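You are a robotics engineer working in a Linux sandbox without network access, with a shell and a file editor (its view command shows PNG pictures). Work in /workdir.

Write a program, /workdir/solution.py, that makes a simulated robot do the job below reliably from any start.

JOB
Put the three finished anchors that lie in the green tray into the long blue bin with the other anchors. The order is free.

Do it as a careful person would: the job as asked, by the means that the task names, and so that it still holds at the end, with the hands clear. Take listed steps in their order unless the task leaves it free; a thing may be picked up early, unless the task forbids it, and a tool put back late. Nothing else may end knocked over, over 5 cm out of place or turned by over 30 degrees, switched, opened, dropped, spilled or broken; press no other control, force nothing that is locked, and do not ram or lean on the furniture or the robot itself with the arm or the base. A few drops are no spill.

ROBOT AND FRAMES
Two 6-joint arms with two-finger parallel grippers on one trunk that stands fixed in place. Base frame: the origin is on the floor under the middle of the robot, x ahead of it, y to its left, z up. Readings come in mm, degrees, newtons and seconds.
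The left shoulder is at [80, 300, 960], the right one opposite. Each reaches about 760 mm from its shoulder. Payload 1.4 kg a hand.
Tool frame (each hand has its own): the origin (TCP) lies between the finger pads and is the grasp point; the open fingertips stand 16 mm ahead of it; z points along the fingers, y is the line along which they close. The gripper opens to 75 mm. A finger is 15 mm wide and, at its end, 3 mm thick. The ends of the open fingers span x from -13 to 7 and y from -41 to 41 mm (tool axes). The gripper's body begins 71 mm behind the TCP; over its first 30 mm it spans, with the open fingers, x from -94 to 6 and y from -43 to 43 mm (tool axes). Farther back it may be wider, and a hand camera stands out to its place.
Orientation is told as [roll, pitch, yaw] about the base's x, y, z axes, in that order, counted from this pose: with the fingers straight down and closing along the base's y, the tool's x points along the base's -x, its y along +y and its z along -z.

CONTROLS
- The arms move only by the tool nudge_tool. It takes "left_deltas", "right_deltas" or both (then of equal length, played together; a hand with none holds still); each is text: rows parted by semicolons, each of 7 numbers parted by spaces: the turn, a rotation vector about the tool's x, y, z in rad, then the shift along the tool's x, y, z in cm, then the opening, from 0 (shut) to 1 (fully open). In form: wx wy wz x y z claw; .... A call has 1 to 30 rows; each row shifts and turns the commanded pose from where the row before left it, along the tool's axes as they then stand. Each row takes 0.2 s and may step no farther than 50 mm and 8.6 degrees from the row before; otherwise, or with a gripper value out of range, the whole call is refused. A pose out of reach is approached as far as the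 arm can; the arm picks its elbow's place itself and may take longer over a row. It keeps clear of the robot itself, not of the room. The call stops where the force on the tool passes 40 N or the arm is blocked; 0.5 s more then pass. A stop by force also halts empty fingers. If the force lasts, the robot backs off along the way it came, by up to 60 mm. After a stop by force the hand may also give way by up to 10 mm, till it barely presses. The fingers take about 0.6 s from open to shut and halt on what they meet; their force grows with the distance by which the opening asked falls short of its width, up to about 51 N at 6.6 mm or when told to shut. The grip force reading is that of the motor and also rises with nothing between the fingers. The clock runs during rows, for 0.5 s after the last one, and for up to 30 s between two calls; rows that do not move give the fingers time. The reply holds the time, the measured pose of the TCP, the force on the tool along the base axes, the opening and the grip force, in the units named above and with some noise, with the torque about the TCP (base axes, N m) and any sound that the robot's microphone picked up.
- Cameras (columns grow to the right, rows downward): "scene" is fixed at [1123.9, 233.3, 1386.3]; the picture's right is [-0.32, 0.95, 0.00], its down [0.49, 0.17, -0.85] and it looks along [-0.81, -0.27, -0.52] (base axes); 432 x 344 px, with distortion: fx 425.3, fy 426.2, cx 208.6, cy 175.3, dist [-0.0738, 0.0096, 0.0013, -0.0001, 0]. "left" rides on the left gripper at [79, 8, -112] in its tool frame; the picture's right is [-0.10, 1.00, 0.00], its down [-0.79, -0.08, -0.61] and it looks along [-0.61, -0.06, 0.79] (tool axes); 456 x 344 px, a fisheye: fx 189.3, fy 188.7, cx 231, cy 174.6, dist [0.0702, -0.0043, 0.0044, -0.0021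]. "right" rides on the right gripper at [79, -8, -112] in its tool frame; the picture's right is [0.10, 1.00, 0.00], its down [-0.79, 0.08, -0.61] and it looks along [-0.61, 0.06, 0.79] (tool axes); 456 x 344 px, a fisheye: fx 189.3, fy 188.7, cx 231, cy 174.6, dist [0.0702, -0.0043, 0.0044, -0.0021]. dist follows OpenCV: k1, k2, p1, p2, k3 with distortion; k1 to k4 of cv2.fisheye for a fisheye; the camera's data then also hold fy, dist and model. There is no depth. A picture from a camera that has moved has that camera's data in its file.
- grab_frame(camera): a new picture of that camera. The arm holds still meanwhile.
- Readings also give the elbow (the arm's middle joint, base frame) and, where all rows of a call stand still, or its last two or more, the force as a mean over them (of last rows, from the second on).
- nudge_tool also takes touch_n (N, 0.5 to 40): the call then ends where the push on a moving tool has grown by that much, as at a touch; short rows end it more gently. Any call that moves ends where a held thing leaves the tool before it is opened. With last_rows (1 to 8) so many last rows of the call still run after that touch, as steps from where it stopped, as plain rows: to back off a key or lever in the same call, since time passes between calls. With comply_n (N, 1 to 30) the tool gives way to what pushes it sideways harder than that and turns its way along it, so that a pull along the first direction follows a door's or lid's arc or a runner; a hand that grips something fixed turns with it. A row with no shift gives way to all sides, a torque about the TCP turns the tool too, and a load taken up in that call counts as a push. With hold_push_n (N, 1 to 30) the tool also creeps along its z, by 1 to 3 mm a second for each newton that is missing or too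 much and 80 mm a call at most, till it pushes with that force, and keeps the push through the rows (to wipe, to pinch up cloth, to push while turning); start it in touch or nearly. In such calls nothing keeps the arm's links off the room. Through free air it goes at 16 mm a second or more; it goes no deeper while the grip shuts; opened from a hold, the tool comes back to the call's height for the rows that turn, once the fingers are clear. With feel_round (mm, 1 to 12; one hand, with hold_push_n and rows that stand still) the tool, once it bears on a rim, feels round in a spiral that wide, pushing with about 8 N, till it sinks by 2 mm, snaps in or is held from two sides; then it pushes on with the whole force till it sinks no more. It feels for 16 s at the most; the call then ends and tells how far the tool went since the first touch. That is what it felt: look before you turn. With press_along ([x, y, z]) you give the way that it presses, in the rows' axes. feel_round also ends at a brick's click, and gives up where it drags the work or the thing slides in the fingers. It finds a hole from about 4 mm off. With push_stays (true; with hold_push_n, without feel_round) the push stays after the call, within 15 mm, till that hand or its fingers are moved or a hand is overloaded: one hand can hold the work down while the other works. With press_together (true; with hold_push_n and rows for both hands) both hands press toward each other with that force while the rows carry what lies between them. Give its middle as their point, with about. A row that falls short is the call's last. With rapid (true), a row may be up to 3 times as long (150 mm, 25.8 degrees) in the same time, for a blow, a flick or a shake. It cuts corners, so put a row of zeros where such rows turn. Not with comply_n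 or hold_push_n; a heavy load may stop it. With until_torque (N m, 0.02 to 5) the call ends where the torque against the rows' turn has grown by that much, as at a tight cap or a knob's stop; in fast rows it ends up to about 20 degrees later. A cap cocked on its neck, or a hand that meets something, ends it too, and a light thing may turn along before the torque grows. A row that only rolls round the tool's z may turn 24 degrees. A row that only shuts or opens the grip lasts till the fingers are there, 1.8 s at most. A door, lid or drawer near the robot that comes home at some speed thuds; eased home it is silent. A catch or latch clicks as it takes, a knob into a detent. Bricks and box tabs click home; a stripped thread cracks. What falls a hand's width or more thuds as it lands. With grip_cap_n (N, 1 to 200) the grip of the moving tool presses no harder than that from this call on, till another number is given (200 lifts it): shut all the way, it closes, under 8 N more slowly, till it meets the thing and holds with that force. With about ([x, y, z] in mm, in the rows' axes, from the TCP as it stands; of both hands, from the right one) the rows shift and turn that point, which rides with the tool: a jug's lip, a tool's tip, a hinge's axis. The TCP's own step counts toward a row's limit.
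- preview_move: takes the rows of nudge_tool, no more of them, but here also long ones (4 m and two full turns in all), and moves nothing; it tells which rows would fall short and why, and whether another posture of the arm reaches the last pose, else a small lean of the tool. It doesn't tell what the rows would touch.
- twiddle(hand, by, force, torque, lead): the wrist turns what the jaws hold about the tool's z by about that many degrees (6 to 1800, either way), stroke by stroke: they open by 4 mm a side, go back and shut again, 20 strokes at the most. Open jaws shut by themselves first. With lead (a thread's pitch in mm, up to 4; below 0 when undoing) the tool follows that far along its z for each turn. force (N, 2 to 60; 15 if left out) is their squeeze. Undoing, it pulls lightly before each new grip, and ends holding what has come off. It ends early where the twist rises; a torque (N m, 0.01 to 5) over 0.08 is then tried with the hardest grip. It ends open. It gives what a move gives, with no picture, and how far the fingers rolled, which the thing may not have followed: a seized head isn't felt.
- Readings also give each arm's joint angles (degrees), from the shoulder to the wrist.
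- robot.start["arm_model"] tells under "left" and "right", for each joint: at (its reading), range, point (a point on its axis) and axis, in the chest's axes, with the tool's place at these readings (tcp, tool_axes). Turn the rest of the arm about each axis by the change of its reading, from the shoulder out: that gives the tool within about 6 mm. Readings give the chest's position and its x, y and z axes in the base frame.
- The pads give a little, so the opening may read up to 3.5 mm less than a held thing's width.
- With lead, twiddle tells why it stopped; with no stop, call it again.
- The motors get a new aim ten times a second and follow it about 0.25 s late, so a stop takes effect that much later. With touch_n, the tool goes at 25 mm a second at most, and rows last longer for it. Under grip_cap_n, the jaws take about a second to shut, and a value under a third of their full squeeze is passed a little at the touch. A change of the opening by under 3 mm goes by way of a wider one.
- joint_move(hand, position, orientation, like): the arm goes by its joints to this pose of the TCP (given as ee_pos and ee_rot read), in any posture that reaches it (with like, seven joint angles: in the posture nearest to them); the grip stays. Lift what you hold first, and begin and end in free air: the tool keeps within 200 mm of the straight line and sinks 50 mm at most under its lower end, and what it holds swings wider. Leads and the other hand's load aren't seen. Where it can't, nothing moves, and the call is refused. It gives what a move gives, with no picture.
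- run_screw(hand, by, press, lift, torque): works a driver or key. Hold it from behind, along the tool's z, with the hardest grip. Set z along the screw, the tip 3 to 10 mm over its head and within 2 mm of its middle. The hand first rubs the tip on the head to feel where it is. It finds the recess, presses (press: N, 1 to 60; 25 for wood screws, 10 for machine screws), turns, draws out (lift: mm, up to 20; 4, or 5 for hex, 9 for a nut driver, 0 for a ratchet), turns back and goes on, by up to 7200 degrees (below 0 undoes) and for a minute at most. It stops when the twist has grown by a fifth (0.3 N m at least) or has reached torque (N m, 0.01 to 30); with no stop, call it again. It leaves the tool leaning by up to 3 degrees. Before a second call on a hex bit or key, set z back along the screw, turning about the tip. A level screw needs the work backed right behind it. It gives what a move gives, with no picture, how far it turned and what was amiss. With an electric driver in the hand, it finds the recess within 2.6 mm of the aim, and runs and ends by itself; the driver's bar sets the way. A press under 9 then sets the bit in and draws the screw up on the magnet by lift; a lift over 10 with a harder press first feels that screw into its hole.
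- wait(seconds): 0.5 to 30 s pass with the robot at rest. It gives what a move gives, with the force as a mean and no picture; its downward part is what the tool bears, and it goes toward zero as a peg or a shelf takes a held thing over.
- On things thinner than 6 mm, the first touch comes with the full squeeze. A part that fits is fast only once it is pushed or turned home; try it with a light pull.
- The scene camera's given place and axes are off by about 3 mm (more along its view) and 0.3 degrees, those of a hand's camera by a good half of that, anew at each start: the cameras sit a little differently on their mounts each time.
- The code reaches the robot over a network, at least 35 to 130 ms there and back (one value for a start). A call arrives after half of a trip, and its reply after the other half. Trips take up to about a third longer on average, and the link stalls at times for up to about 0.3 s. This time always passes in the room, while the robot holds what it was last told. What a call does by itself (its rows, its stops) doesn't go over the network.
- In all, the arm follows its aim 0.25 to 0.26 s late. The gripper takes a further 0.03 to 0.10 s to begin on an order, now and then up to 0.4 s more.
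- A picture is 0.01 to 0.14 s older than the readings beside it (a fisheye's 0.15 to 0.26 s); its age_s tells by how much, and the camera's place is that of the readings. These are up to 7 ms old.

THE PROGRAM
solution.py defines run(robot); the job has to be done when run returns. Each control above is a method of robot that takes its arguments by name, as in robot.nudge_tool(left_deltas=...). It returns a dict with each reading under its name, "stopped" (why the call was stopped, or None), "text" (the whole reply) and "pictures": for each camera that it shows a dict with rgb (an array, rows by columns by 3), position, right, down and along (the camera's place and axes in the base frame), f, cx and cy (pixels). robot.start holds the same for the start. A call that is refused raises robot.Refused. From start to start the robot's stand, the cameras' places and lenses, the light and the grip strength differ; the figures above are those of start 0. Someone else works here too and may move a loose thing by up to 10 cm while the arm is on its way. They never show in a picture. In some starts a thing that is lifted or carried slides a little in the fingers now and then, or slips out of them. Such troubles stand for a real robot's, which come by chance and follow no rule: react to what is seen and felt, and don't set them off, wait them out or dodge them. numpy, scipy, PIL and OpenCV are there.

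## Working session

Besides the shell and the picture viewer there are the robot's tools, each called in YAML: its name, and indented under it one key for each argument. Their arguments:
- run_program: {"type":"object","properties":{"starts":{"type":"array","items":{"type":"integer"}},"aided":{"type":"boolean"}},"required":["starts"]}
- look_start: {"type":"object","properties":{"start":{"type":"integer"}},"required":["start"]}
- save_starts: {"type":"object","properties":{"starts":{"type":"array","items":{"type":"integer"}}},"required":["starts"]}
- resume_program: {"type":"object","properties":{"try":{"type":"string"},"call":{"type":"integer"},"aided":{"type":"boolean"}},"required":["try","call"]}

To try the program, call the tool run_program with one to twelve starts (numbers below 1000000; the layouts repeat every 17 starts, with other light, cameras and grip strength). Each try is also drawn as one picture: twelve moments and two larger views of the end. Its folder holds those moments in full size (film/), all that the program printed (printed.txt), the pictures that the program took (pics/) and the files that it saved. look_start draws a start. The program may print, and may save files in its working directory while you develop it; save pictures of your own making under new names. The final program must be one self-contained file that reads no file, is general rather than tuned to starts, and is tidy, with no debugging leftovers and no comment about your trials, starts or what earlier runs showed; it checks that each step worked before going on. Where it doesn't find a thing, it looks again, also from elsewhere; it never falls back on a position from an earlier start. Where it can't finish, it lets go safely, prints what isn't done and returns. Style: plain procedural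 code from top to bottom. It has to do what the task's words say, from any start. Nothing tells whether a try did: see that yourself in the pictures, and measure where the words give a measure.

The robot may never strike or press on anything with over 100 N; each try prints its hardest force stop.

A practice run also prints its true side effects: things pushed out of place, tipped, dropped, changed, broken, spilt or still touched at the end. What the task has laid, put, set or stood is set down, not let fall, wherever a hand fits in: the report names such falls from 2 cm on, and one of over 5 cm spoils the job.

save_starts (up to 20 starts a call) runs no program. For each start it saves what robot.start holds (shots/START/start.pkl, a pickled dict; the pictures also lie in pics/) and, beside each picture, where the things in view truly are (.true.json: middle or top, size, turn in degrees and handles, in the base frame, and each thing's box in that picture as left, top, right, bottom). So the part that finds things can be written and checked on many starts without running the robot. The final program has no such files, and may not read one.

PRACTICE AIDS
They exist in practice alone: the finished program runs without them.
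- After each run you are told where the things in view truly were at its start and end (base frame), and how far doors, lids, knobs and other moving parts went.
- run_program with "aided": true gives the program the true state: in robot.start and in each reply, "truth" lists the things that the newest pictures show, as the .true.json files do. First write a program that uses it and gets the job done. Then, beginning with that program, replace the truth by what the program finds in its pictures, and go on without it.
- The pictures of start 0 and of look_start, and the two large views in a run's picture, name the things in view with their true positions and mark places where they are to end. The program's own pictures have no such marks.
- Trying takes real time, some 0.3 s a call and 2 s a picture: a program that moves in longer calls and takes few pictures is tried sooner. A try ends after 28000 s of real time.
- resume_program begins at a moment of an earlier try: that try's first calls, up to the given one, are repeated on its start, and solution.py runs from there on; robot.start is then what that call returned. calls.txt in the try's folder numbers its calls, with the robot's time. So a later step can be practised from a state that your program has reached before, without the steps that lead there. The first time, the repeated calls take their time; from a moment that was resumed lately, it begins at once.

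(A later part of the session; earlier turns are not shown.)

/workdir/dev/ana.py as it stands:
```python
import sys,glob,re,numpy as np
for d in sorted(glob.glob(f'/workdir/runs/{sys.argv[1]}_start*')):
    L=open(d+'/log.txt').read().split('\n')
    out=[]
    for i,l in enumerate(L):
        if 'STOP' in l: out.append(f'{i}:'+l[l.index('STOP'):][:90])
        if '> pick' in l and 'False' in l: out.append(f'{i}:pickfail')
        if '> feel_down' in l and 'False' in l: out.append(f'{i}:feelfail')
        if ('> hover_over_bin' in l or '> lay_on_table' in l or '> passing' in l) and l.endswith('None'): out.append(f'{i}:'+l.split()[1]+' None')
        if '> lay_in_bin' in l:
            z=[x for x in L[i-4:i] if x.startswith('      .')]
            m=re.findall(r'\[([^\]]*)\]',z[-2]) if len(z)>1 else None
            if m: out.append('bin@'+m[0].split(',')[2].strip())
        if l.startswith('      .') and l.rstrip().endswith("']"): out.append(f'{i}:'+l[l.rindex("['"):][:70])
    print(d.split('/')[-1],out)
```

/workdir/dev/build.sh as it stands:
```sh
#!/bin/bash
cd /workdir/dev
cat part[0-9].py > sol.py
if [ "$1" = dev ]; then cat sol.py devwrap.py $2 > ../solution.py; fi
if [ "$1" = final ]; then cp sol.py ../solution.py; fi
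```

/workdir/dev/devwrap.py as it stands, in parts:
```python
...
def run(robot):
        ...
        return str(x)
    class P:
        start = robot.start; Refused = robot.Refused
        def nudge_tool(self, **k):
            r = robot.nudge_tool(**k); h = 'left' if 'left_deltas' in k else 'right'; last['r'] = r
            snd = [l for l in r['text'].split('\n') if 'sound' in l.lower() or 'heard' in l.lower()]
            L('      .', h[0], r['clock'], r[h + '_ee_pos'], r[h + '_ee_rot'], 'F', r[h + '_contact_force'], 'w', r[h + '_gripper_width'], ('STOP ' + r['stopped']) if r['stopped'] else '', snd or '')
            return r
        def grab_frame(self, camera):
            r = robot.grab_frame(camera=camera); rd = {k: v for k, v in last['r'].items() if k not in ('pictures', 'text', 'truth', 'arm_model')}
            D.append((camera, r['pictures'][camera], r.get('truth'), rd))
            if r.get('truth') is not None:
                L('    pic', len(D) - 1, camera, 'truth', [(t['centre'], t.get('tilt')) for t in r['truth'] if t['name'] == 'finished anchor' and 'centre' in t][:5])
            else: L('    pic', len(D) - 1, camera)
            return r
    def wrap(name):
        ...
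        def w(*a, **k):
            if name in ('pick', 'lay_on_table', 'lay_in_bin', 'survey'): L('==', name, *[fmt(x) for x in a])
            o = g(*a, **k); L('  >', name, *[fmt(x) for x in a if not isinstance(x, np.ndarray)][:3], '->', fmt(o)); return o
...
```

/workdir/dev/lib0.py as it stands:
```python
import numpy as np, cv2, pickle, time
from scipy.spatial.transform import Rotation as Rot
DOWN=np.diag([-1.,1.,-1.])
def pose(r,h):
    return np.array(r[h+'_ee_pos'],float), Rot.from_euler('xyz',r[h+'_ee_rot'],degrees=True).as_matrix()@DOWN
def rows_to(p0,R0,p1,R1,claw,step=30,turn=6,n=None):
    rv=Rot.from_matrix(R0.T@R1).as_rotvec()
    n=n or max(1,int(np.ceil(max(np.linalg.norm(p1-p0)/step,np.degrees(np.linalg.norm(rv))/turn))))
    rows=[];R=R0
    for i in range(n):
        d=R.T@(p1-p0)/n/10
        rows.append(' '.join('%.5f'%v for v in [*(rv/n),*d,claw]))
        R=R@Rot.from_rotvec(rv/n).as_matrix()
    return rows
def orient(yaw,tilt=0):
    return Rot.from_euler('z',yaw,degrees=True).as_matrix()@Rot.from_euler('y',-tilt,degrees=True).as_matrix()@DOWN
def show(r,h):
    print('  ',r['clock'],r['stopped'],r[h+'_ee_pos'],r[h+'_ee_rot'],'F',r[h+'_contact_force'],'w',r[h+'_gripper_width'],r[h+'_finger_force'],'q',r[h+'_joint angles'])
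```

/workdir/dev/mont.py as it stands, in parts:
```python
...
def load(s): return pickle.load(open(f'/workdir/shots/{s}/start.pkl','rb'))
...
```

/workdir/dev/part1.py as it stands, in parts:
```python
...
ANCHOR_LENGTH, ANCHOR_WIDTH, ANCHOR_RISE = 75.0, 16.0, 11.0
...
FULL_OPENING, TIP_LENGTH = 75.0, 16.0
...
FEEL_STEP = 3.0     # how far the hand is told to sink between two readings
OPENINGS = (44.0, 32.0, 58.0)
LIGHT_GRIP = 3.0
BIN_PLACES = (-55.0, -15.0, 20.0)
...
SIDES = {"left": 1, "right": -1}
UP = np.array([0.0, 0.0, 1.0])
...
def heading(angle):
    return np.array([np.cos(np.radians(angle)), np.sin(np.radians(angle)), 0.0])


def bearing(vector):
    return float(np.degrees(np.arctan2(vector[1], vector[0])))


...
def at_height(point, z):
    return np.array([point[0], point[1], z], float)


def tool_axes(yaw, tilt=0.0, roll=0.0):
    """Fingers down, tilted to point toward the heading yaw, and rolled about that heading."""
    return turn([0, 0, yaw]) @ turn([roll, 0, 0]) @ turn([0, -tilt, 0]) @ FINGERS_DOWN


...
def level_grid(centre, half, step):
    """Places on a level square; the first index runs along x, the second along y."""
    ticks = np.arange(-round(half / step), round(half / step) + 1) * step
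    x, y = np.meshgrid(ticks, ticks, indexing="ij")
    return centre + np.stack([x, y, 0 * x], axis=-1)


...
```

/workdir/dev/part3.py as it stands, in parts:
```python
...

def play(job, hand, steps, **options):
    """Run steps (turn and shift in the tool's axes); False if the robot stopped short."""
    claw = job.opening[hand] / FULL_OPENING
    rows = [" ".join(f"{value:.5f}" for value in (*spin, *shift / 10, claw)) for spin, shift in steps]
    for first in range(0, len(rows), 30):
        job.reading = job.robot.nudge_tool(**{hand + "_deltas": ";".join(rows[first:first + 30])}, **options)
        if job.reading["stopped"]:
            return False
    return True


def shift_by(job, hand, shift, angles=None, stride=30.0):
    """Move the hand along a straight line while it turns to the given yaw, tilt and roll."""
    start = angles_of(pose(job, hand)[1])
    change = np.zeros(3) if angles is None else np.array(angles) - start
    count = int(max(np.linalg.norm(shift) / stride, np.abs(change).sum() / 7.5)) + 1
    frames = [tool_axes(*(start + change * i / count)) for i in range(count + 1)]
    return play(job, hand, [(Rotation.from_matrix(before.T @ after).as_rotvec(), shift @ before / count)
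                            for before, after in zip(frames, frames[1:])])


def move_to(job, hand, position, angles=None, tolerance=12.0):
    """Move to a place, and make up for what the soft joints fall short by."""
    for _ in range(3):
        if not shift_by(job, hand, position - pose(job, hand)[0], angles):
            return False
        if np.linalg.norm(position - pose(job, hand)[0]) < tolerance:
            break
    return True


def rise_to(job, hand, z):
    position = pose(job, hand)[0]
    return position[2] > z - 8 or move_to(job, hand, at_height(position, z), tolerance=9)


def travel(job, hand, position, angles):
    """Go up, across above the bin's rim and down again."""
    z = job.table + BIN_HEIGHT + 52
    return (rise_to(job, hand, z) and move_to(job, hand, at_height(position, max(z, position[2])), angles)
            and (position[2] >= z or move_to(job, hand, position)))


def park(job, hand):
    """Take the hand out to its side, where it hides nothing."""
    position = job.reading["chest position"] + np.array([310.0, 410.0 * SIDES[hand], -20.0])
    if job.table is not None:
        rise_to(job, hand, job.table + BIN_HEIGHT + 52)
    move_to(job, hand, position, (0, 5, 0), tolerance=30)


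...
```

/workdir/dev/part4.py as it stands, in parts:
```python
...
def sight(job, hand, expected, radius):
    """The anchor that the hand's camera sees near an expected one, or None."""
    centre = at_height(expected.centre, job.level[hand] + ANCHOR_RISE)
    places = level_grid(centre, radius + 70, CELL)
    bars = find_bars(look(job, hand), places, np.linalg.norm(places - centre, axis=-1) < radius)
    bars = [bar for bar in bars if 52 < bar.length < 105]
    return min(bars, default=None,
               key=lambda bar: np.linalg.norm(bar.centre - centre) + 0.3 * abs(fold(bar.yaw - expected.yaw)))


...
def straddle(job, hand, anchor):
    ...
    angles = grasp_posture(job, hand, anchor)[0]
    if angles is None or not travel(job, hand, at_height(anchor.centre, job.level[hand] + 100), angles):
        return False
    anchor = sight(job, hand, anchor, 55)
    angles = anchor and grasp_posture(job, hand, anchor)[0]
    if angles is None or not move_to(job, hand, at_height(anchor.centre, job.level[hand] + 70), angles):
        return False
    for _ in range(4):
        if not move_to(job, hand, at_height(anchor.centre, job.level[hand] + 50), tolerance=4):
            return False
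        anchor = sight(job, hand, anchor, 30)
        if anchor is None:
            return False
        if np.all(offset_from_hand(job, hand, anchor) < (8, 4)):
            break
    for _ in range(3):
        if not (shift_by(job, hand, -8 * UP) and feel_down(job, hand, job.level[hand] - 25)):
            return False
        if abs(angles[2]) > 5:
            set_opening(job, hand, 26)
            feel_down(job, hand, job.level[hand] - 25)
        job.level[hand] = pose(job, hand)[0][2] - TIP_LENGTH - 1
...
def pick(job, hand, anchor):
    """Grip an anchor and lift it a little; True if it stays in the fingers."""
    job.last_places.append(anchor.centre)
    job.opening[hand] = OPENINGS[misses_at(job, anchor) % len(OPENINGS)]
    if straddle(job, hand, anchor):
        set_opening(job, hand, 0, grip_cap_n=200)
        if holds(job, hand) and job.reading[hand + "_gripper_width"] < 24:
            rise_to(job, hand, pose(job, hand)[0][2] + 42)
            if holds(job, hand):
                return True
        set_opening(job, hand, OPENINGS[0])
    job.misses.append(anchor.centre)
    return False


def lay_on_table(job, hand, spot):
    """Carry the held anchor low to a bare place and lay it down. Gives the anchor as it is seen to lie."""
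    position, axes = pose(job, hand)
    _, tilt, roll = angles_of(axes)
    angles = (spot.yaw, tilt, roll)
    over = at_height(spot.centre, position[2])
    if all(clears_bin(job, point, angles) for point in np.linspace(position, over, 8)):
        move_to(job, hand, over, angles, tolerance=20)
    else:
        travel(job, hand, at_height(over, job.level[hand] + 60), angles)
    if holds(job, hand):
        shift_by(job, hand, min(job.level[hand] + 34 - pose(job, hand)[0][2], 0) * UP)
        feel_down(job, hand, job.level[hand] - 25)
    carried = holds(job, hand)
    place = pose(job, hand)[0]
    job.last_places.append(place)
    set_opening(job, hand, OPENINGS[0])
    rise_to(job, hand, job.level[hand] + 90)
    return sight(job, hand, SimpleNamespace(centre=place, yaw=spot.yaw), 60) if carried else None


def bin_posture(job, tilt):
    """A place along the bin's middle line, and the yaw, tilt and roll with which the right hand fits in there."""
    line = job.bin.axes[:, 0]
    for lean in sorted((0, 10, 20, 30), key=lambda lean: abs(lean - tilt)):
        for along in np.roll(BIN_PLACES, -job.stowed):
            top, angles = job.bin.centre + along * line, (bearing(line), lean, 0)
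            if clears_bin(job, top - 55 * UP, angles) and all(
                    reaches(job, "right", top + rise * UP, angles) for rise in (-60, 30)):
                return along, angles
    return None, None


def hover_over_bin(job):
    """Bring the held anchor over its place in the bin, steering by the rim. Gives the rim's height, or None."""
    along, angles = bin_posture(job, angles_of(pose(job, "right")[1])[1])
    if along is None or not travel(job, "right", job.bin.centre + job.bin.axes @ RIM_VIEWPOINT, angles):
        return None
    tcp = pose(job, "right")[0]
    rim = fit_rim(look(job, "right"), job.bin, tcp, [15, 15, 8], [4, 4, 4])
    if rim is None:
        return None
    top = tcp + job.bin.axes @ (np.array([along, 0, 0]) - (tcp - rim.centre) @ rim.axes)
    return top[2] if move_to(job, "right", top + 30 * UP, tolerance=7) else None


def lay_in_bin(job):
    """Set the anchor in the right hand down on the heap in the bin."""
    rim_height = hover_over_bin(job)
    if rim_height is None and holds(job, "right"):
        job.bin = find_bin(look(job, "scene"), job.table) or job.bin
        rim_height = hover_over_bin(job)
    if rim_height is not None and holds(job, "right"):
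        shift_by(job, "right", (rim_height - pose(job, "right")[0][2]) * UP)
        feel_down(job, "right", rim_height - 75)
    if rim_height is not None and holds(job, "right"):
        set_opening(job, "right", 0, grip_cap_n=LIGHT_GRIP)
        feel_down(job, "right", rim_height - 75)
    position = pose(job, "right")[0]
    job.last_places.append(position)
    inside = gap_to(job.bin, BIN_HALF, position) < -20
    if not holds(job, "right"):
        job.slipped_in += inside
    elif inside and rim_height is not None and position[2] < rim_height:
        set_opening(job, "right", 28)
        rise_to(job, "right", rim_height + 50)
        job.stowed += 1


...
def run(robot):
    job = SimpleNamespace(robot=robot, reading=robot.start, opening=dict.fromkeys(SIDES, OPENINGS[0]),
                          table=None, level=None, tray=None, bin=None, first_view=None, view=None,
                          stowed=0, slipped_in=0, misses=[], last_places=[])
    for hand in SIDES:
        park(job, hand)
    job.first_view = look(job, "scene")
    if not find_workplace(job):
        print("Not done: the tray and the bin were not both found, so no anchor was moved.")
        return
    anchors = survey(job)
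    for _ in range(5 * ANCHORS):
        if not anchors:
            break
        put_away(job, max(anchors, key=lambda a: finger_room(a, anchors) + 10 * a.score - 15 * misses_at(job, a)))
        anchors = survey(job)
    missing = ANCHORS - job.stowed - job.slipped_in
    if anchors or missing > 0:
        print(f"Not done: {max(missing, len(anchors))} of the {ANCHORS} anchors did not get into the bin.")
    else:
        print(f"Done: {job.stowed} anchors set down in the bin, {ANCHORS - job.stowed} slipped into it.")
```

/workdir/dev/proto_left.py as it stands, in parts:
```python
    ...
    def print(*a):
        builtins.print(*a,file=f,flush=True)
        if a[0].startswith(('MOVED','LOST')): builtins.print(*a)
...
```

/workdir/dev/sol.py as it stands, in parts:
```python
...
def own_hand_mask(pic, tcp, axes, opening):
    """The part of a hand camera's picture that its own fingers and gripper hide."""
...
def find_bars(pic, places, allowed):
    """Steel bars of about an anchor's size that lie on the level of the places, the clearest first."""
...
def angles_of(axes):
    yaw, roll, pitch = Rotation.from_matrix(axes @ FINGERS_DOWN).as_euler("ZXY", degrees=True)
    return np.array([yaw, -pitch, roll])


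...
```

run_program:
  starts: [0,5,9,10]
  aided: true

```text
start 0: the program ran to its end; ended at 357 s after 360 calls; force stops 0; side effects: none; picture: runs/010_start0/film.png
truly, at the start (base frame, mm): finished anchor middle [477.0, 232.0, 763.0], turned -134.0 degrees; finished anchor middle [517.0, 191.0, 763.0], turned 45.0 degrees; finished anchor middle [554.0, 143.0, 763.0], turned 98.0 degrees; finished anchor middle [479.0, -193.0, 791.0], turned 95.0 degrees; finished anchor middle [518.0, -210.0, 793.0], turned 6.0 degrees; finished anchor middle [433.0, -151.0, 781.0], turned 136.0 degrees; finished anchor middle [553.0, -263.0, 798.0], turned -146.0 degrees; finished anchor middle [528.0, -192.0, 806.0], turned -134.0 degrees; finished anchor middle [452.0, -138.0, 791.0], turned 1.0 degrees; finished anchor middle [563.0, -234.0, 809.0], turned 52.0 degrees; blue fabric bin middle [539.0, -191.0, 806.0], turned -135.0 degrees; finished anchor middle [564.0, -231.0, 788.0], turned -133.0 degrees; green checking tray middle [516.0, 191.0, 758.0], turned -135.0 degrees; finished anchor middle [514.0, -144.0, 806.0], turned 52.0 degrees; finished anchor middle [606.0, -288.0, 786.0], turned 115.0 degrees; finished anchor middle [489.0, -106.0, 805.0], turned 72.0 degrees
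truly, at the end (base frame, mm): finished anchor middle [531.0, -170.0, 808.0], turned -46.0 degrees; finished anchor middle [493.0, -159.0, 809.0], turned 46.0 degrees; finished anchor middle [480.0, -192.0, 790.0], turned 96.0 degrees; finished anchor middle [554.0, -264.0, 797.0], turned -145.0 degrees; finished anchor middle [519.0, -197.0, 804.0], turned 28.0 degrees; finished anchor middle [518.0, -207.0, 792.0], turned 4.0 degrees; finished anchor middle [434.0, -150.0, 781.0], turned 131.0 degrees; finished anchor middle [564.0, -234.0, 808.0], turned 53.0 degrees; finished anchor middle [496.0, -163.0, 791.0], turned 176.0 degrees; blue fabric bin middle [540.0, -191.0, 806.0], turned -135.0 degrees; finished anchor middle [607.0, -288.0, 786.0], turned 116.0 degrees; green checking tray middle [519.0, 194.0, 758.0], turned -136.0 degrees; red box lid middle [682.0, -419.0, 819.0], turned -138.0 degrees; finished anchor middle [496.0, -97.0, 806.0], turned -122.0 degrees; finished anchor middle [639.0, -249.0, 786.0], turned -31.0 degrees; red gift box middle [682.0, -419.0, 791.0], turned -138.0 degrees
Done: 3 anchors set down in the bin, 0 slipped into it.

start 5: the program ran to its end; ended at 319 s after 322 calls; force stops 0; side effects: check tray was pushed out of place; picture: runs/010_start5/film.png
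truly, at the start (base frame, mm): finished anchor middle [513.0, 197.0, 763.0], turned -134.0 degrees; finished anchor middle [552.0, 156.0, 763.0], turned 45.0 degrees; finished anchor middle [590.0, 108.0, 763.0], turned 98.0 degrees; finished anchor middle [469.0, -186.0, 781.0], turned 136.0 degrees; finished anchor middle [515.0, -228.0, 791.0], turned 95.0 degrees; finished anchor middle [512.0, -230.0, 773.0], turned -120.0 degrees; finished anchor middle [487.0, -174.0, 791.0], turned 1.0 degrees; finished anchor middle [529.0, -201.0, 798.0], turned 166.0 degrees; finished anchor middle [553.0, -245.0, 793.0], turned 6.0 degrees; finished anchor middle [490.0, -184.0, 763.0], turned -131.0 degrees; finished anchor middle [563.0, -228.0, 806.0], turned -134.0 degrees; finished anchor middle [500.0, -157.0, 784.0], turned 60.0 degrees; finished anchor middle [563.0, -236.0, 784.0], turned -164.0 degrees; finished anchor middle [549.0, -179.0, 806.0], turned 52.0 degrees; finished anchor middle [489.0, -139.0, 777.0], turned -48.0 degrees; blue fabric bin middle [574.0, -226.0, 806.0], turned -135.0 degrees
truly, at the end (base frame, mm): finished anchor middle [515.0, -212.0, 796.0], turned -119.0 degrees; finished anchor middle [517.0, -187.0, 814.0], turned 179.0 degrees; finished anchor middle [528.0, -199.0, 811.0], turned 100.0 degrees; finished anchor middle [515.0, -229.0, 790.0], turned 105.0 degrees; finished anchor middle [468.0, -186.0, 781.0], turned 135.0 degrees; finished anchor middle [512.0, -230.0, 773.0], turned -120.0 degrees; finished anchor middle [487.0, -174.0, 790.0], turned -3.0 degrees; finished anchor middle [553.0, -244.0, 793.0], turned 4.0 degrees; finished anchor middle [589.0, -299.0, 798.0], turned -146.0 degrees; finished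 anchor middle [529.0, -201.0, 794.0], turned 171.0 degrees; finished anchor middle [564.0, -227.0, 806.0], turned -134.0 degrees; finished anchor middle [585.0, -293.0, 763.0], turned -123.0 degrees; finished anchor middle [563.0, -235.0, 784.0], turned -166.0 degrees; finished anchor middle [599.0, -269.0, 808.0], turned 53.0 degrees; finished anchor middle [613.0, -301.0, 789.0], turned -2.0 degrees; finished anchor middle [499.0, -157.0, 783.0], turned 56.0 degrees
Done: 3 anchors set down in the bin, 0 slipped into it.

start 9: the program ran to its end; ended at 322 s after 334 calls; force stops 0; side effects: none; picture: runs/010_start9/film.png
truly, at the start (base frame, mm): finished anchor middle [477.0, 232.0, 763.0], turned -134.0 degrees; finished anchor middle [517.0, 191.0, 763.0], turned 45.0 degrees; finished anchor middle [554.0, 143.0, 763.0], turned 98.0 degrees; finished anchor middle [479.0, -193.0, 791.0], turned 95.0 degrees; finished anchor middle [477.0, -195.0, 773.0], turned -120.0 degrees; finished anchor middle [518.0, -210.0, 793.0], turned 6.0 degrees; finished anchor middle [433.0, -151.0, 781.0], turned 136.0 degrees; finished anchor middle [553.0, -263.0, 798.0], turned -146.0 degrees; finished anchor middle [494.0, -166.0, 798.0], turned 166.0 degrees; finished anchor middle [528.0, -192.0, 806.0], turned -134.0 degrees; finished anchor middle [452.0, -138.0, 791.0], turned 1.0 degrees; finished anchor middle [528.0, -200.0, 784.0], turned -164.0 degrees; finished anchor middle [549.0, -257.0, 763.0], turned -123.0 degrees; finished anchor middle [563.0, -234.0, 809.0], turned 52.0 degrees; blue fabric bin middle [539.0, -191.0, 806.0], turned -135.0 degrees; finished anchor middle [564.0, -231.0, 788.0], turned -133.0 degrees
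truly, at the end (base frame, mm): finished anchor middle [507.0, -159.0, 808.0], turned -117.0 degrees; finished anchor middle [549.0, -206.0, 825.0], turned -81.0 degrees; finished anchor middle [531.0, -182.0, 815.0], turned 154.0 degrees; finished anchor middle [480.0, -193.0, 790.0], turned 100.0 degrees; finished anchor middle [553.0, -264.0, 797.0], turned -146.0 degrees; finished anchor middle [433.0, -150.0, 781.0], turned 133.0 degrees; finished anchor middle [517.0, -208.0, 792.0], turned 6.0 degrees; finished anchor middle [549.0, -257.0, 763.0], turned -123.0 degrees; finished anchor middle [526.0, -191.0, 805.0], turned -127.0 degrees; finished anchor middle [577.0, -265.0, 789.0], turned -2.0 degrees; finished anchor middle [563.0, -234.0, 808.0], turned 53.0 degrees; finished anchor middle [451.0, -138.0, 790.0], turned 1.0 degrees; finished anchor middle [495.0, -162.0, 790.0], turned 175.0 degrees; finished anchor middle [564.0, -231.0, 788.0], turned -134.0 degrees; blue fabric bin middle [539.0, -191.0, 806.0], turned -135.0 degrees; finished anchor middle [607.0, -287.0, 786.0], turned 115.0 degrees
Done: 3 anchors set down in the bin, 0 slipped into it.

start 10: the program ran to its end; ended at 283 s after 317 calls; force stops 0; side effects: none; picture: runs/010_start10/film.png
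truly, at the start (base frame, mm): finished anchor middle [442.0, 197.0, 763.0], turned -134.0 degrees; finished anchor middle [481.0, 156.0, 763.0], turned 45.0 degrees; finished anchor middle [519.0, 108.0, 763.0], turned 98.0 degrees; finished anchor middle [444.0, -228.0, 791.0], turned 95.0 degrees; finished anchor middle [482.0, -245.0, 793.0], turned 6.0 degrees; finished anchor middle [441.0, -230.0, 773.0], turned -120.0 degrees; finished anchor middle [493.0, -228.0, 806.0], turned -134.0 degrees; finished anchor middle [458.0, -201.0, 798.0], turned 166.0 degrees; finished anchor middle [398.0, -186.0, 781.0], turned 136.0 degrees; finished anchor middle [518.0, -299.0, 798.0], turned -146.0 degrees; finished anchor middle [492.0, -236.0, 784.0], turned -164.0 degrees; finished anchor middle [528.0, -269.0, 809.0], turned 52.0 degrees; finished anchor middle [417.0, -174.0, 791.0], turned 1.0 degrees; blue fabric bin middle [503.0, -226.0, 806.0], turned -135.0 degrees; finished anchor middle [514.0, -293.0, 763.0], turned -123.0 degrees; finished anchor middle [528.0, -266.0, 788.0], turned -133.0 degrees
truly, at the end (base frame, mm): finished anchor middle [447.0, -218.0, 799.0], turned -84.0 degrees; finished anchor middle [512.0, -240.0, 819.0], turned 38.0 degrees; finished anchor middle [499.0, -210.0, 808.0], turned -126.0 degrees; finished anchor middle [444.0, -229.0, 790.0], turned 99.0 degrees; finished anchor middle [518.0, -300.0, 797.0], turned -144.0 degrees; finished anchor middle [480.0, -244.0, 793.0], turned 4.0 degrees; finished anchor middle [487.0, -229.0, 806.0], turned 36.0 degrees; finished anchor middle [398.0, -186.0, 781.0], turned 134.0 degrees; finished anchor middle [528.0, -270.0, 807.0], turned 50.0 degrees; finished anchor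 middle [514.0, -293.0, 763.0], turned -123.0 degrees; finished anchor middle [458.0, -201.0, 796.0], turned 166.0 degrees; finished anchor middle [542.0, -301.0, 789.0], turned -2.0 degrees; finished anchor middle [492.0, -235.0, 783.0], turned -167.0 degrees; finished anchor middle [415.0, -174.0, 789.0], turned 0.0 degrees; finished anchor middle [529.0, -266.0, 788.0], turned -134.0 degrees; blue fabric bin middle [504.0, -226.0, 806.0], turned -135.0 degrees
Done: 3 anchors set down in the bin, 0 slipped into it.
```

```bash
cd /workdir/dev && python ana.py 010; grep -h FALL ../runs/010_start*/log.txt
```

```text
010_start0 ['bin@918.1', '199:pickfail', 'bin@828.8', 'bin@892.9']
010_start10 ['bin@897.5', 'bin@895.9', 'bin@892.9']
010_start5 ['bin@915.8', 'bin@832.1', 'bin@839.3']
010_start9 ['bin@921.8', 'bin@834.5', 'bin@838.9']
FALL first 833.5 tcp 832.0 held [ 499. -157.  823.   87.] rest [ 528. -150.  790.   89.] fall 33.0
FALL first 829.3 tcp 828.3 held [ 526. -179.  820.   86.] rest [ 528. -174.  811.   80.] fall 9.0
FALL first 829.8 tcp 819.7 held [ 498. -155.  812.   82.] rest [ 493. -159.  809.   89.] fall 3.0
FALL first 834.3 tcp 830.5 held [ 464. -193.  823.   86.] rest [ 446. -195.  807.  148.] fall 16.0
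FALL first 828.3 tcp 828.0 held [ 495. -216.  821.   86.] rest [ 499. -210.  809.   91.] fall 12.0
FALL first 829.2 tcp 828.7 held [ 514. -240.  822.   87.] rest [ 512. -240.  819.   88.] fall 3.0
FALL first 831.3 tcp 830.9 held [ 533. -191.  823.   87.] rest [ 516. -192.  807.  150.] fall 16.0
FALL first 834.1 tcp 831.9 held [ 535. -185.  824.   89.] rest [ 527. -200.  812.   77.] fall 12.0
FALL first 840.3 tcp 839.2 held [ 537. -192.  832.   87.] rest [ 517. -187.  814.  135.] fall 18.0
FALL first 842.0 tcp 830.4 held [ 506. -154.  824.   66.] rest [ 508. -161.  816.   74.] fall 8.0
FALL first 835.2 tcp 834.2 held [ 524. -182.  823.   89.] rest [ 531. -183.  815.  111.] fall 8.0
FALL first 841.2 tcp 842.5 held [ 547. -207.  835.   79.] rest [ 549. -206.  825.   79.] fall 10.0
```

```bash
cd /workdir/runs && grep -n 'find_tray' 010_start5/log.txt | cut -c1-100; python - <<'EOF'
import pickle
D=pickle.load(open('/workdir/runs/010_start5/D.pkl','rb'))
prev=None
for k,(c,p,T,r) in enumerate(D):
    for t in T:
        if 'tray' in t['name'] and 'centre' in t:
            x=(t['centre'],t['yaw'])
            if x!=prev: print(k,c,r['clock'],x)
            prev=x
EOF
```

```text
4:  > find_tray pic -> box[547.4 152.3 759.9] yaw -45 lean 0.0
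9:  > find_tray pic 746.0 -> box[545.9 154.5 757.2] yaw -45 lean 0.0
156:  > find_tray pic 746.0 -> box[550.8 158.3 757.2] yaw -46 lean 0.0
320:  > find_tray pic 746.0 -> box[501.8 119.  757.2] yaw -58 lean 0.0
461:  > find_tray pic 746.0 -> box[502.2 118.4 757.2] yaw -58 lean 0.0
2 left 17.4 ([552.0, 156.0, 758.0], -135.0)
6 left 53.3 ([556.0, 160.0, 758.0], -136.0)
18 left 168.7 ([508.0, 121.0, 758.0], -148.0)
29 left 264.5 ([508.0, 120.0, 758.0], -148.0)
```

View /workdir/runs/010_start5/film.png

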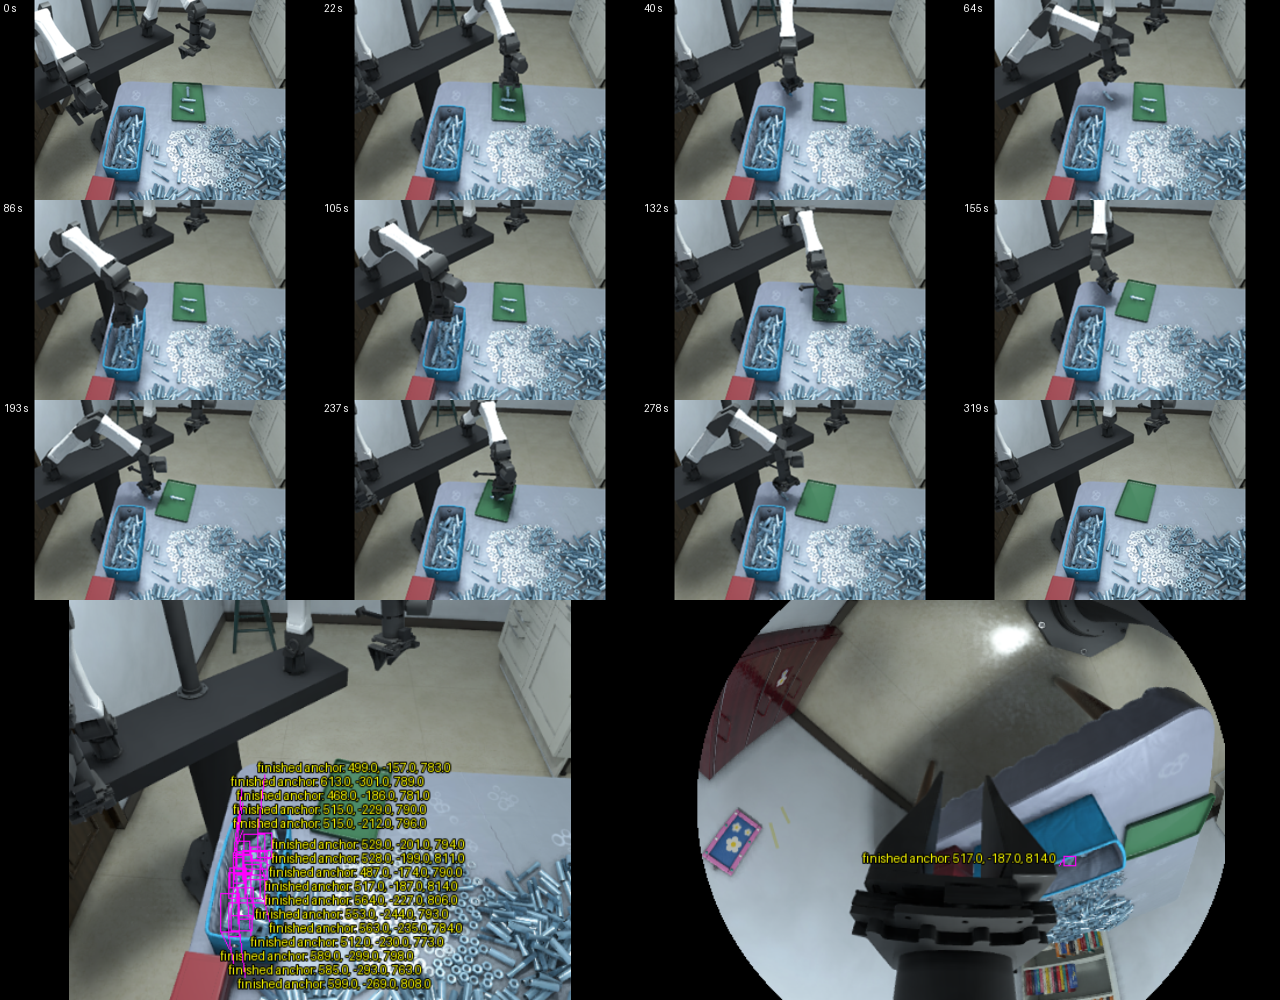

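```bash
cd /workdir/runs && awk '$1=="." && $3>128 && $3<170' 010_start5/log.txt | cut -c7-110;  awk '$1=="." && $3>28 && $3<44' 010_start5/log.txt | cut -c7-110; grep -v '^      \.' 010_start0/log.txt | grep -B7 'pick.*False' | cut -c1-150
```

```text
. l 128.3 [588.1, 111.1, 774.6] [0.2, -29.5, 21.4] F [-3.7, 0.7, 1.8] w 43.8  
. l 129.1 [586.8, 111.5, 770.5] [0.3, -29.4, 21.3] F [-1.4, 1.0, 1.7] w 43.8  
. l 129.9 [586.4, 111.7, 767.8] [0.4, -29.3, 21.2] F [-0.8, 1.2, 1.3] w 43.8  
. l 130.7 [587.3, 111.4, 766.0] [0.2, -29.5, 21.3] F [-1.1, 0.5, 1.5] w 43.8  
. l 131.6 [587.5, 111.2, 763.9] [0.2, -29.5, 21.3] F [-2.6, 1.4, 2.5] w 43.8  
. l 132.4 [587.5, 111.1, 763.9] [0.2, -29.5, 21.3] F [-1.9, -0.1, 3.3] w 43.8  
. l 133.2 [588.0, 111.8, 764.2] [0.2, -29.5, 21.4] F [3.2, -1.2, 3.2] w 43.8  
. l 134.0 [587.5, 110.8, 764.2] [0.3, -29.5, 21.3] F [-6.3, 2.9, 2.1] w 43.8  
. l 135.1 [587.8, 111.2, 764.4] [0.2, -29.5, 21.3] F [-1.5, 0.4, 0.4] w 43.8  
. l 136.2 [580.5, 114.4, 778.5] [1.9, -28.0, 20.5] F [-4.8, 1.7, -2.1] w 43.8  
. l 137.0 [595.1, 107.9, 809.6] [0.4, -29.4, 21.2] F [2.0, -0.2, 0.3] w 43.8  
. l 137.8 [581.6, 113.4, 785.1] [1.8, -28.1, 20.5] F [7.7, -3.0, -0.9] w 43.8  
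. l 138.6 [607.8, 117.5, 800.4] [0.9, -29.3, 21.3] F [-3.0, 1.0, 0.9] w 43.8  
. l 139.5 [606.3, 119.7, 787.7] [1.0, -29.2, 21.3] F [-5.2, 1.9, 1.1] w 43.8  
. l 140.3 [610.4, 118.3, 786.4] [0.2, -30.0, 21.7] F [0.0, -0.7, 1.9] w 43.8  
. l 141.1 [609.7, 119.3, 782.8] [0.4, -29.8, 21.6] F [-0.2, 0.0, 1.9] w 43.8  
. l 141.9 [609.1, 120.0, 778.7] [0.4, -29.8, 21.6] F [-0.2, -0.3, 0.9] w 43.8  
. l 142.7 [609.2, 119.9, 776.0] [0.4, -29.9, 21.6] F [0.6, -0.6, 1.6] w 43.8  
. l 143.6 [608.6, 119.6, 773.6] [0.5, -29.8, 21.6] F [-0.5, 0.4, 0.9] w 43.8  
. l 144.5 [608.8, 119.9, 770.4] [0.4, -29.8, 21.6] F [-6.4, 1.9, 2.4] w 43.8  
. l 145.3 [607.7, 120.3, 764.7] [0.8, -29.5, 21.4] F [-2.6, -0.3, 2.1] w 43.8  
. l 146.1 [608.6, 119.8, 764.0] [0.6, -29.7, 21.5] F [-6.5, 1.1, 1.4] w 43.8  
. l 146.9 [609.2, 119.7, 763.7] [0.4, -29.8, 21.6] F [-1.9, -0.1, 2.9] w 43.8  
. l 147.8 [609.2, 119.7, 763.7] [0.4, -29.8, 21.6] F [-1.9, 0.2, 2.9] w 43.8  
. l 148.6 [609.4, 119.7, 764.1] [0.4, -29.8, 21.6] F [-2.1, 0.9, 1.2] w 43.8  
. l 149.9 [609.5, 120.2, 764.6] [0.6, -29.8, 21.5] F [-4.5, 2.2, 1.8] w 19.5  
. l 150.9 [598.7, 124.4, 782.6] [3.1, -27.4, 20.3] F [0.7, -0.4, -3.4] w 19.5  
. l 151.8 [619.9, 115.8, 834.2] [-0.1, -30.5, 21.8] F [-0.8, 0.6, 2.4] w 19.5  
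. l 152.7 [600.0, 123.5, 787.1] [1.9, -28.6, 20.9] F [2.8, -1.2, -2.8] w 19.5  
. l 154.9 [398.8, 35.5, 788.4] [2.1, -28.6, -1.3] F [5.3, -3.8, -2.0] w 19.5  
. l 155.8 [400.9, 33.3, 787.9] [1.5, -29.2, -1.0] F [0.4, -0.6, 0.4] w 19.5  
. l 156.6 [400.1, 33.5, 786.5] [1.4, -29.2, -1.0] F [-2.1, 1.1, 2.5] w 19.5  
. l 157.4 [400.5, 33.1, 782.9] [1.4, -29.2, -1.0] F [0.2, 1.1, 1.4] w 19.5  
. l 158.2 [400.2, 33.1, 779.5] [1.4, -29.2, -1.0] F [0.7, -0.7, 2.0] w 19.5  
. l 159.1 [400.1, 32.8, 776.6] [1.5, -29.2, -1.0] F [-1.5, 0.3, 2.5] w 19.5  
. l 159.9 [401.2, 33.3, 774.2] [1.4, -29.3, -0.9] F [1.7, -1.6, 0.4] w 19.5  
. l 160.7 [400.8, 33.8, 770.5] [1.4, -29.3, -0.9] F [0.0, -0.9, 1.6] w 19.5  
. l 161.5 [400.1, 33.7, 767.8] [1.5, -29.2, -0.9] F [-0.4, -0.1, 0.9] w 19.5  
. l 162.3 [400.9, 33.0, 764.9] [1.4, -29.3, -0.9] F [-0.7, -0.6, 1.4] w 19.5  
. l 163.1 [401.0, 33.5, 761.7] [1.4, -29.3, -0.8] F [0.0, -0.4, 0.2] w 19.5  
. l 164.0 [401.6, 32.0, 761.0] [1.1, -29.5, -0.8] F [0.3, -0.4, 2.5] w 19.5  
. l 164.8 [403.8, 31.5, 760.6] [0.8, -29.9, -0.5] F [-0.4, -0.3, 2.9] w 19.5  
. l 165.6 [404.6, 30.6, 760.3] [0.7, -30.2, -0.5] F [-2.7, 2.1, 4.7] w 19.5  
. l 166.4 [404.8, 30.7, 760.7] [0.7, -30.2, -0.4] F [0.4, 0.9, -0.7] w 19.5  
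. l 167.4 [403.7, 37.2, 761.5] [2.4, -29.9, -1.1] F [-2.9, 1.4, 0.9] w 44.3  
. l 168.7 [402.6, 37.6, 831.4] [2.4, -29.3, -1.2] F [0.4, 0.2, -2.3] w 44.6  
. l 28.1 [516.0, 196.4, 772.0] [-0.5, -10.0, -41.3] F [-3.9, 0.6, 2.3] w 43.9  
. l 28.9 [516.9, 196.2, 769.2] [-0.4, -10.1, -41.3] F [-0.4, -0.3, 0.9] w 43.9  
. l 29.7 [517.1, 196.3, 768.9] [-0.4, -10.1, -41.3] F [-0.8, -1.0, 2.0] w 43.9  
. l 30.5 [517.1, 196.3, 768.7] [-0.4, -10.1, -41.3] F [-0.3, -0.2, 3.5] w 43.9  
. l 31.3 [517.2, 196.4, 768.3] [-0.4, -10.1, -41.3] F [-5.1, -0.5, 4.5] w 43.9  
. l 32.1 [517.2, 196.4, 768.7] [-0.4, -10.2, -41.3] F [1.8, -1.5, 1.8] w 43.9  
. l 34.1 [516.4, 196.1, 768.6] [-0.6, -10.2, -41.2] F [3.4, -0.9, 1.2] w 13.0  
. l 35.1 [510.2, 198.2, 795.1] [-1.4, -8.5, -41.0] F [-0.3, -0.7, -2.9] w 13.0  
. l 35.9 [516.2, 196.4, 810.9] [-1.4, -8.7, -41.1] F [-4.1, 0.5, -2.0] w 13.0  
. l 38.0 [400.2, 35.4, 810.7] [-1.2, -9.2, -0.4] F [1.7, 0.1, -1.2] w 12.9  
. l 38.8 [403.1, 32.9, 799.4] [-1.9, -10.5, -0.1] F [0.8, -0.4, 1.4] w 12.9  
. l 39.6 [402.1, 34.0, 794.2] [-1.6, -10.1, -0.1] F [-0.7, -1.1, 0.8] w 12.9  
. l 40.4 [402.0, 33.6, 791.8] [-1.7, -10.2, -0.1] F [0.2, 0.2, 1.2] w 12.9  
. l 41.2 [401.9, 33.6, 788.5] [-1.6, -10.1, -0.1] F [-0.9, 0.2, 1.4] w 12.9  
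. l 42.1 [401.9, 34.2, 785.1] [-1.5, -10.0, -0.1] F [-0.6, -0.1, 1.2] w 12.9  
. l 42.9 [402.4, 33.6, 782.7] [-1.7, -10.2, 0.0] F [2.6, -2.2, -0.5] w 12.9  
. l 43.7 [402.4, 33.6, 779.8] [-1.7, -10.2, 0.0] F [-0.7, 1.6, -0.1] w 12.9  
    pic 15 left truth [([468.0, -135.0, 795.0], 114), ([518.0, 196.0, 763.0], 87), ([557.0, 145.0, 763.0], 87)]
  > find_bars pic -> [<[562.1 143.1 764.9] y18 l75 s0.95>]
  > offset_from_hand  left <[562.1 143.1 764.9] y18 l75 s0.95> -> [3.4 1.8]
  > feel_down  left 728.9 -> True
    pic 16 left truth [([468.0, -135.0, 795.0], 114), ([518.0, 196.0, 763.0], 87), ([557.0, 145.0, 763.0], 87)]
  > find_bars pic -> [<[550.4 140.4 783.1] y19 l66 s0.89>]
  > offset_from_hand  left <[550.4 140.4 783.1] y19 l66 s0.89> -> [8.6 1.1]
  > pick  left <[551.6 144.5 760.9] y20 l78 s0.98> -> False
```

```bash
cd /workdir/dev && sed -n 176,197p ../runs/010_start0/log.txt | grep '^      \.' | cut -c7-100; cat > t12.py <<'EOF'
import pickle,glob,cv2,numpy as np, sol as S
from lib0 import pose
from collections import defaultdict
np.set_printoptions(suppress=True,precision=1,linewidth=200)
st=defaultdict(list)
for d in glob.glob('../runs/009_*')+glob.glob('../runs/010_*'):
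    D=pickle.load(open(d+'/D.pkl','rb'))
    for k,(c,p,T,r) in enumerate(D):
        if c=='scene': continue
        P,R=pose(r,c); 
        A=[t for t in T if t['name']=='finished anchor' and 'centre' in t and t['centre'][2]<770 and t['centre'][1]>-60]
        if not A or r[c+'_gripper_width']<25: continue
        t=min(A,key=lambda t:np.linalg.norm(np.array(t['centre'][:2])-P[:2])); C=np.array(t['centre'])
        if np.linalg.norm((C-P)[:2])>30 or P[2]>780: continue
        p['hidden']=S.own_hand_mask(p,P,R,r[c+'_gripper_width'])
        yaw,tilt,_=S.angles_of(R); row=[]
        for h in (11,14,17):
            g=S.level_grid(S.at_height(P,P[2]-17+h),90,2)
            B=S.find_bars(p,g,np.linalg.norm(g-g[45,45],axis=-1)<40)
            if not B: break
            b=B[0]; row+=[(b.centre-C)@S.heading(yaw),b.length]
        else: st[(c,int(round(tilt/10)*10))].append(row+[(b.centre-C)@S.heading(yaw+90),P[2]])
for k,v in sorted(st.items()): v=np.array(v); print(k,len(v),v.mean(0),v.std(0))
EOF
python t12.py
```

```text
. l 122.5 [566.3, 138.8, 821.9] [-0.8, -11.6, 19.3] F [-6.4, 1.5, 2.7] w 43.9  
. l 123.3 [547.2, 146.4, 781.4] [1.8, -8.2, 18.8] F [13.0, -4.3, -1.5] w 43.9  
. l 124.1 [565.8, 142.5, 822.0] [-0.5, -11.4, 19.2] F [-4.4, 0.3, 2.1] w 43.9  
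. l 125.2 [565.9, 142.3, 815.5] [-0.4, -11.2, 19.2] F [-3.6, 0.3, 1.6] w 43.9  
. l 126.0 [557.9, 144.6, 797.0] [1.1, -9.2, 18.9] F [3.7, -1.3, -0.2] w 43.9  
. l 127.0 [557.3, 144.7, 791.6] [1.3, -8.9, 18.9] F [1.8, -1.5, -1.4] w 43.9  
. l 127.8 [558.2, 144.0, 791.8] [1.1, -9.2, 18.9] F [0.6, -0.4, -0.8] w 43.9  
. l 128.6 [557.5, 144.2, 785.5] [1.3, -8.9, 18.9] F [5.7, -2.5, -1.3] w 43.9  
. l 129.4 [557.9, 144.0, 784.9] [1.2, -9.1, 18.9] F [1.5, -0.8, -0.5] w 43.9  
. l 130.4 [560.0, 143.4, 785.0] [0.8, -9.6, 18.9] F [4.2, -1.6, -1.6] w 43.9  
. l 131.2 [561.0, 143.8, 783.6] [0.7, -9.7, 19.0] F [7.0, -2.1, -1.6] w 43.9  
. l 132.0 [558.1, 144.3, 789.1] [1.0, -9.2, 18.9] F [10.4, -3.5, -0.9] w 43.9  
('left', 10) 24 [  0.9  75.1  -1.9  72.5  -4.8  70.   -0.4 770.7] [3.  4.2 2.9 3.9 2.8 3.8 2.  1.2]
('left', 20) 4 [  3.6  77.9  -0.6  74.4  -5.1  70.9  -1.2 772.2] [0.5 2.  0.9 1.8 0.8 2.  1.  1.2]
('left', 30) 6 [ 12.3  74.1   5.9  70.1  -0.1  66.2   4.  766.7] [9.4 5.1 9.1 5.2 9.  5.2 1.1 5.8]
('right', 10) 30 [ -0.5  75.4  -3.3  72.9  -6.1  70.4  -0.3 769.4] [2.  3.1 1.9 3.1 2.  3.1 6.  2.1]
('right', 20) 1 [  0.7  77.6  -2.8  74.6  -6.8  70.6   7.6 772.6] [0. 0. 0. 0. 0. 0. 0. 0.]
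```

```bash
cd /workdir/dev && python - <<'EOF'
s=open('part3.py').read()
i=s.index("def play("); j=s.index("def travel(")
s=s[:i]+'''def play(job, hand, steps, **options):
    """Run steps (turn and shift in the tool's axes); False if the robot stopped short."""
    claw = job.opening[hand] / FULL_OPENING
    rows = [" ".join(f"{value:.5f}" for value in (*spin, *shift / 10, claw)) for spin, shift in steps]
    for first in range(0, len(rows), 30):
        job.reading = job.robot.nudge_tool(**{hand + "_deltas": ";".join(rows[first:first + 30])}, **options)
        if job.reading["stopped"]:
            job.aim[hand] = pose(job, hand)[0]
            return False
    return True


def shift_by(job, hand, shift, angles=None):
    """Shift the hand's aim along a straight line while it turns to the given yaw, tilt and roll."""
    start = angles_of(pose(job, hand)[1])
    change = np.zeros(3) if angles is None else np.array(angles) - start
    count = int(max(np.linalg.norm(shift) / STRIDE, np.abs(change).sum() / 7.5)) + 1
    frames = [tool_axes(*(start + change * i / count)) for i in range(count + 1)]
    job.aim[hand] = job.aim[hand] + shift
    return play(job, hand, [(Rotation.from_matrix(before.T @ after).as_rotvec(), shift @ before / count)
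                            for before, after in zip(frames, frames[1:])])


def move_to(job, hand, position, angles=None):
    """Move to a place. The joints stick and then slip, so only half of their present lag is made up for."""
    job.aim[hand] = (job.aim[hand] + pose(job, hand)[0]) / 2
    return shift_by(job, hand, position - job.aim[hand], angles)


def rise_to(job, hand, z):
    """Lift till both the hand and its aim are at least that high."""
    for _ in range(4):
        lack = max(z - job.aim[hand][2], 0.6 * (z - pose(job, hand)[0][2]))
        if lack > 3 and not shift_by(job, hand, lack * UP):
            return False
    return True


'''+s[j:]
s=s.replace("move_to(job, hand, position, (0, 5, 0), tolerance=30)","move_to(job, hand, position, (0, 5, 0))")
open('part3.py','w').write(s)
s=open('part1.py').read()
s=s.replace("OPENINGS =","STRIDE = 25.0       # longest step of a move\nOPENINGS =")
open('part1.py','w').write(s)
s=open('part4.py').read()
s=s.replace(", tolerance=4)",")").replace(", tolerance=20)",")").replace(", tolerance=7)",")")
s=s.replace("< (8, 4)):","< (9, 5)):")
s=s.replace("""    centre = at_height(expected.centre, job.level[hand] + ANCHOR_RISE)
""","""    tilt = angles_of(pose(job, hand)[1])[1]
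    # The flatter the view, the more of the outline comes from the anchor's top.
    centre = at_height(expected.centre, job.level[hand] + ANCHOR_RISE + 0.25 * (tilt - 10))
""")
s=s.replace("rise_to(job, hand, pose(job, hand)[0][2] + 42)","rise_to(job, hand, pose(job, hand)[0][2] + 48)")
s=s.replace("""    position, axes = pose(job, hand)
    _, tilt, roll = angles_of(axes)
    angles = (spot.yaw, tilt, roll)
    over = at_height(spot.centre, position[2])
""","""    position, axes = pose(job, hand)
    _, tilt, roll = angles_of(axes)
    angles = (spot.yaw, tilt, roll)
    over = at_height(spot.centre, max(position[2], job.aim[hand][2]))
""")
s=s.replace("        shift_by(job, hand, min(job.level[hand] + 34 - pose(job, hand)[0][2], 0) * UP)\n","        move_to(job, hand, at_height(over, job.level[hand] + 36))\n")
s=s.replace("""    for lean in sorted((0, 10, 20, 30), key=lambda lean: abs(lean - tilt)):
        for along in np.roll(BIN_PLACES, -job.stowed):
""","""    for along in np.roll(BIN_PLACES, -job.stowed):
        for lean in sorted((0, 10, 20), key=lambda lean: abs(lean - tilt)):
""")
s=s.replace("""    return top[2] if move_to(job, "right", top + 30 * UP) else None
""","""    return top[2] if move_to(job, "right", top + 45 * UP) and move_to(job, "right", top + 5 * UP) else None
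""")
s=s.replace("""        shift_by(job, "right", (rim_height - pose(job, "right")[0][2]) * UP)
""","")
s=s.replace("""                          stowed=0, slipped_in=0, misses=[], last_places=[])
""","""                          stowed=0, slipped_in=0, misses=[], last_places=[])
    job.aim = {hand: pose(job, hand)[0] for hand in SIDES}
""")
open('part4.py','w').write(s)
s=open('devwrap.py').read()
s=s.replace("""'w', r[h + '_gripper_width'],""","""'w', r[h + '_gripper_width'], 'T %.2f' % tq(r, h), 'q', r[h + '_joint angles'][1], r[h + '_joint angles'][3], 'aim', last['job'].aim[h].round(),""")
s=s.replace("    class P:","""    def tq(r, h):
        d = np.array(r[h + '_ee_pos']) - [80, 300 * SIDES[h], 960]; ax = heading(bearing(d + [20, 0, 0]) - 90)
        return (np.cross(d / 1000, r[h + '_contact_force']) + r[h + '_ft_torque']) @ ax
    _pk = G['park']
    def pk(job, hand): last['job'] = job; _pk(job, hand)
    G['park'] = pk
    class P:""")
s=s.replace("('pick', 'lay_on_table', 'lay_in_bin', 'survey'): L","('pick', 'lay_on_table', 'lay_in_bin', 'survey', 'feel_down'): L")
open('devwrap.py','w').write(s)
EOF
./build.sh dev hook_fall.py
```

```text
(no output)
```

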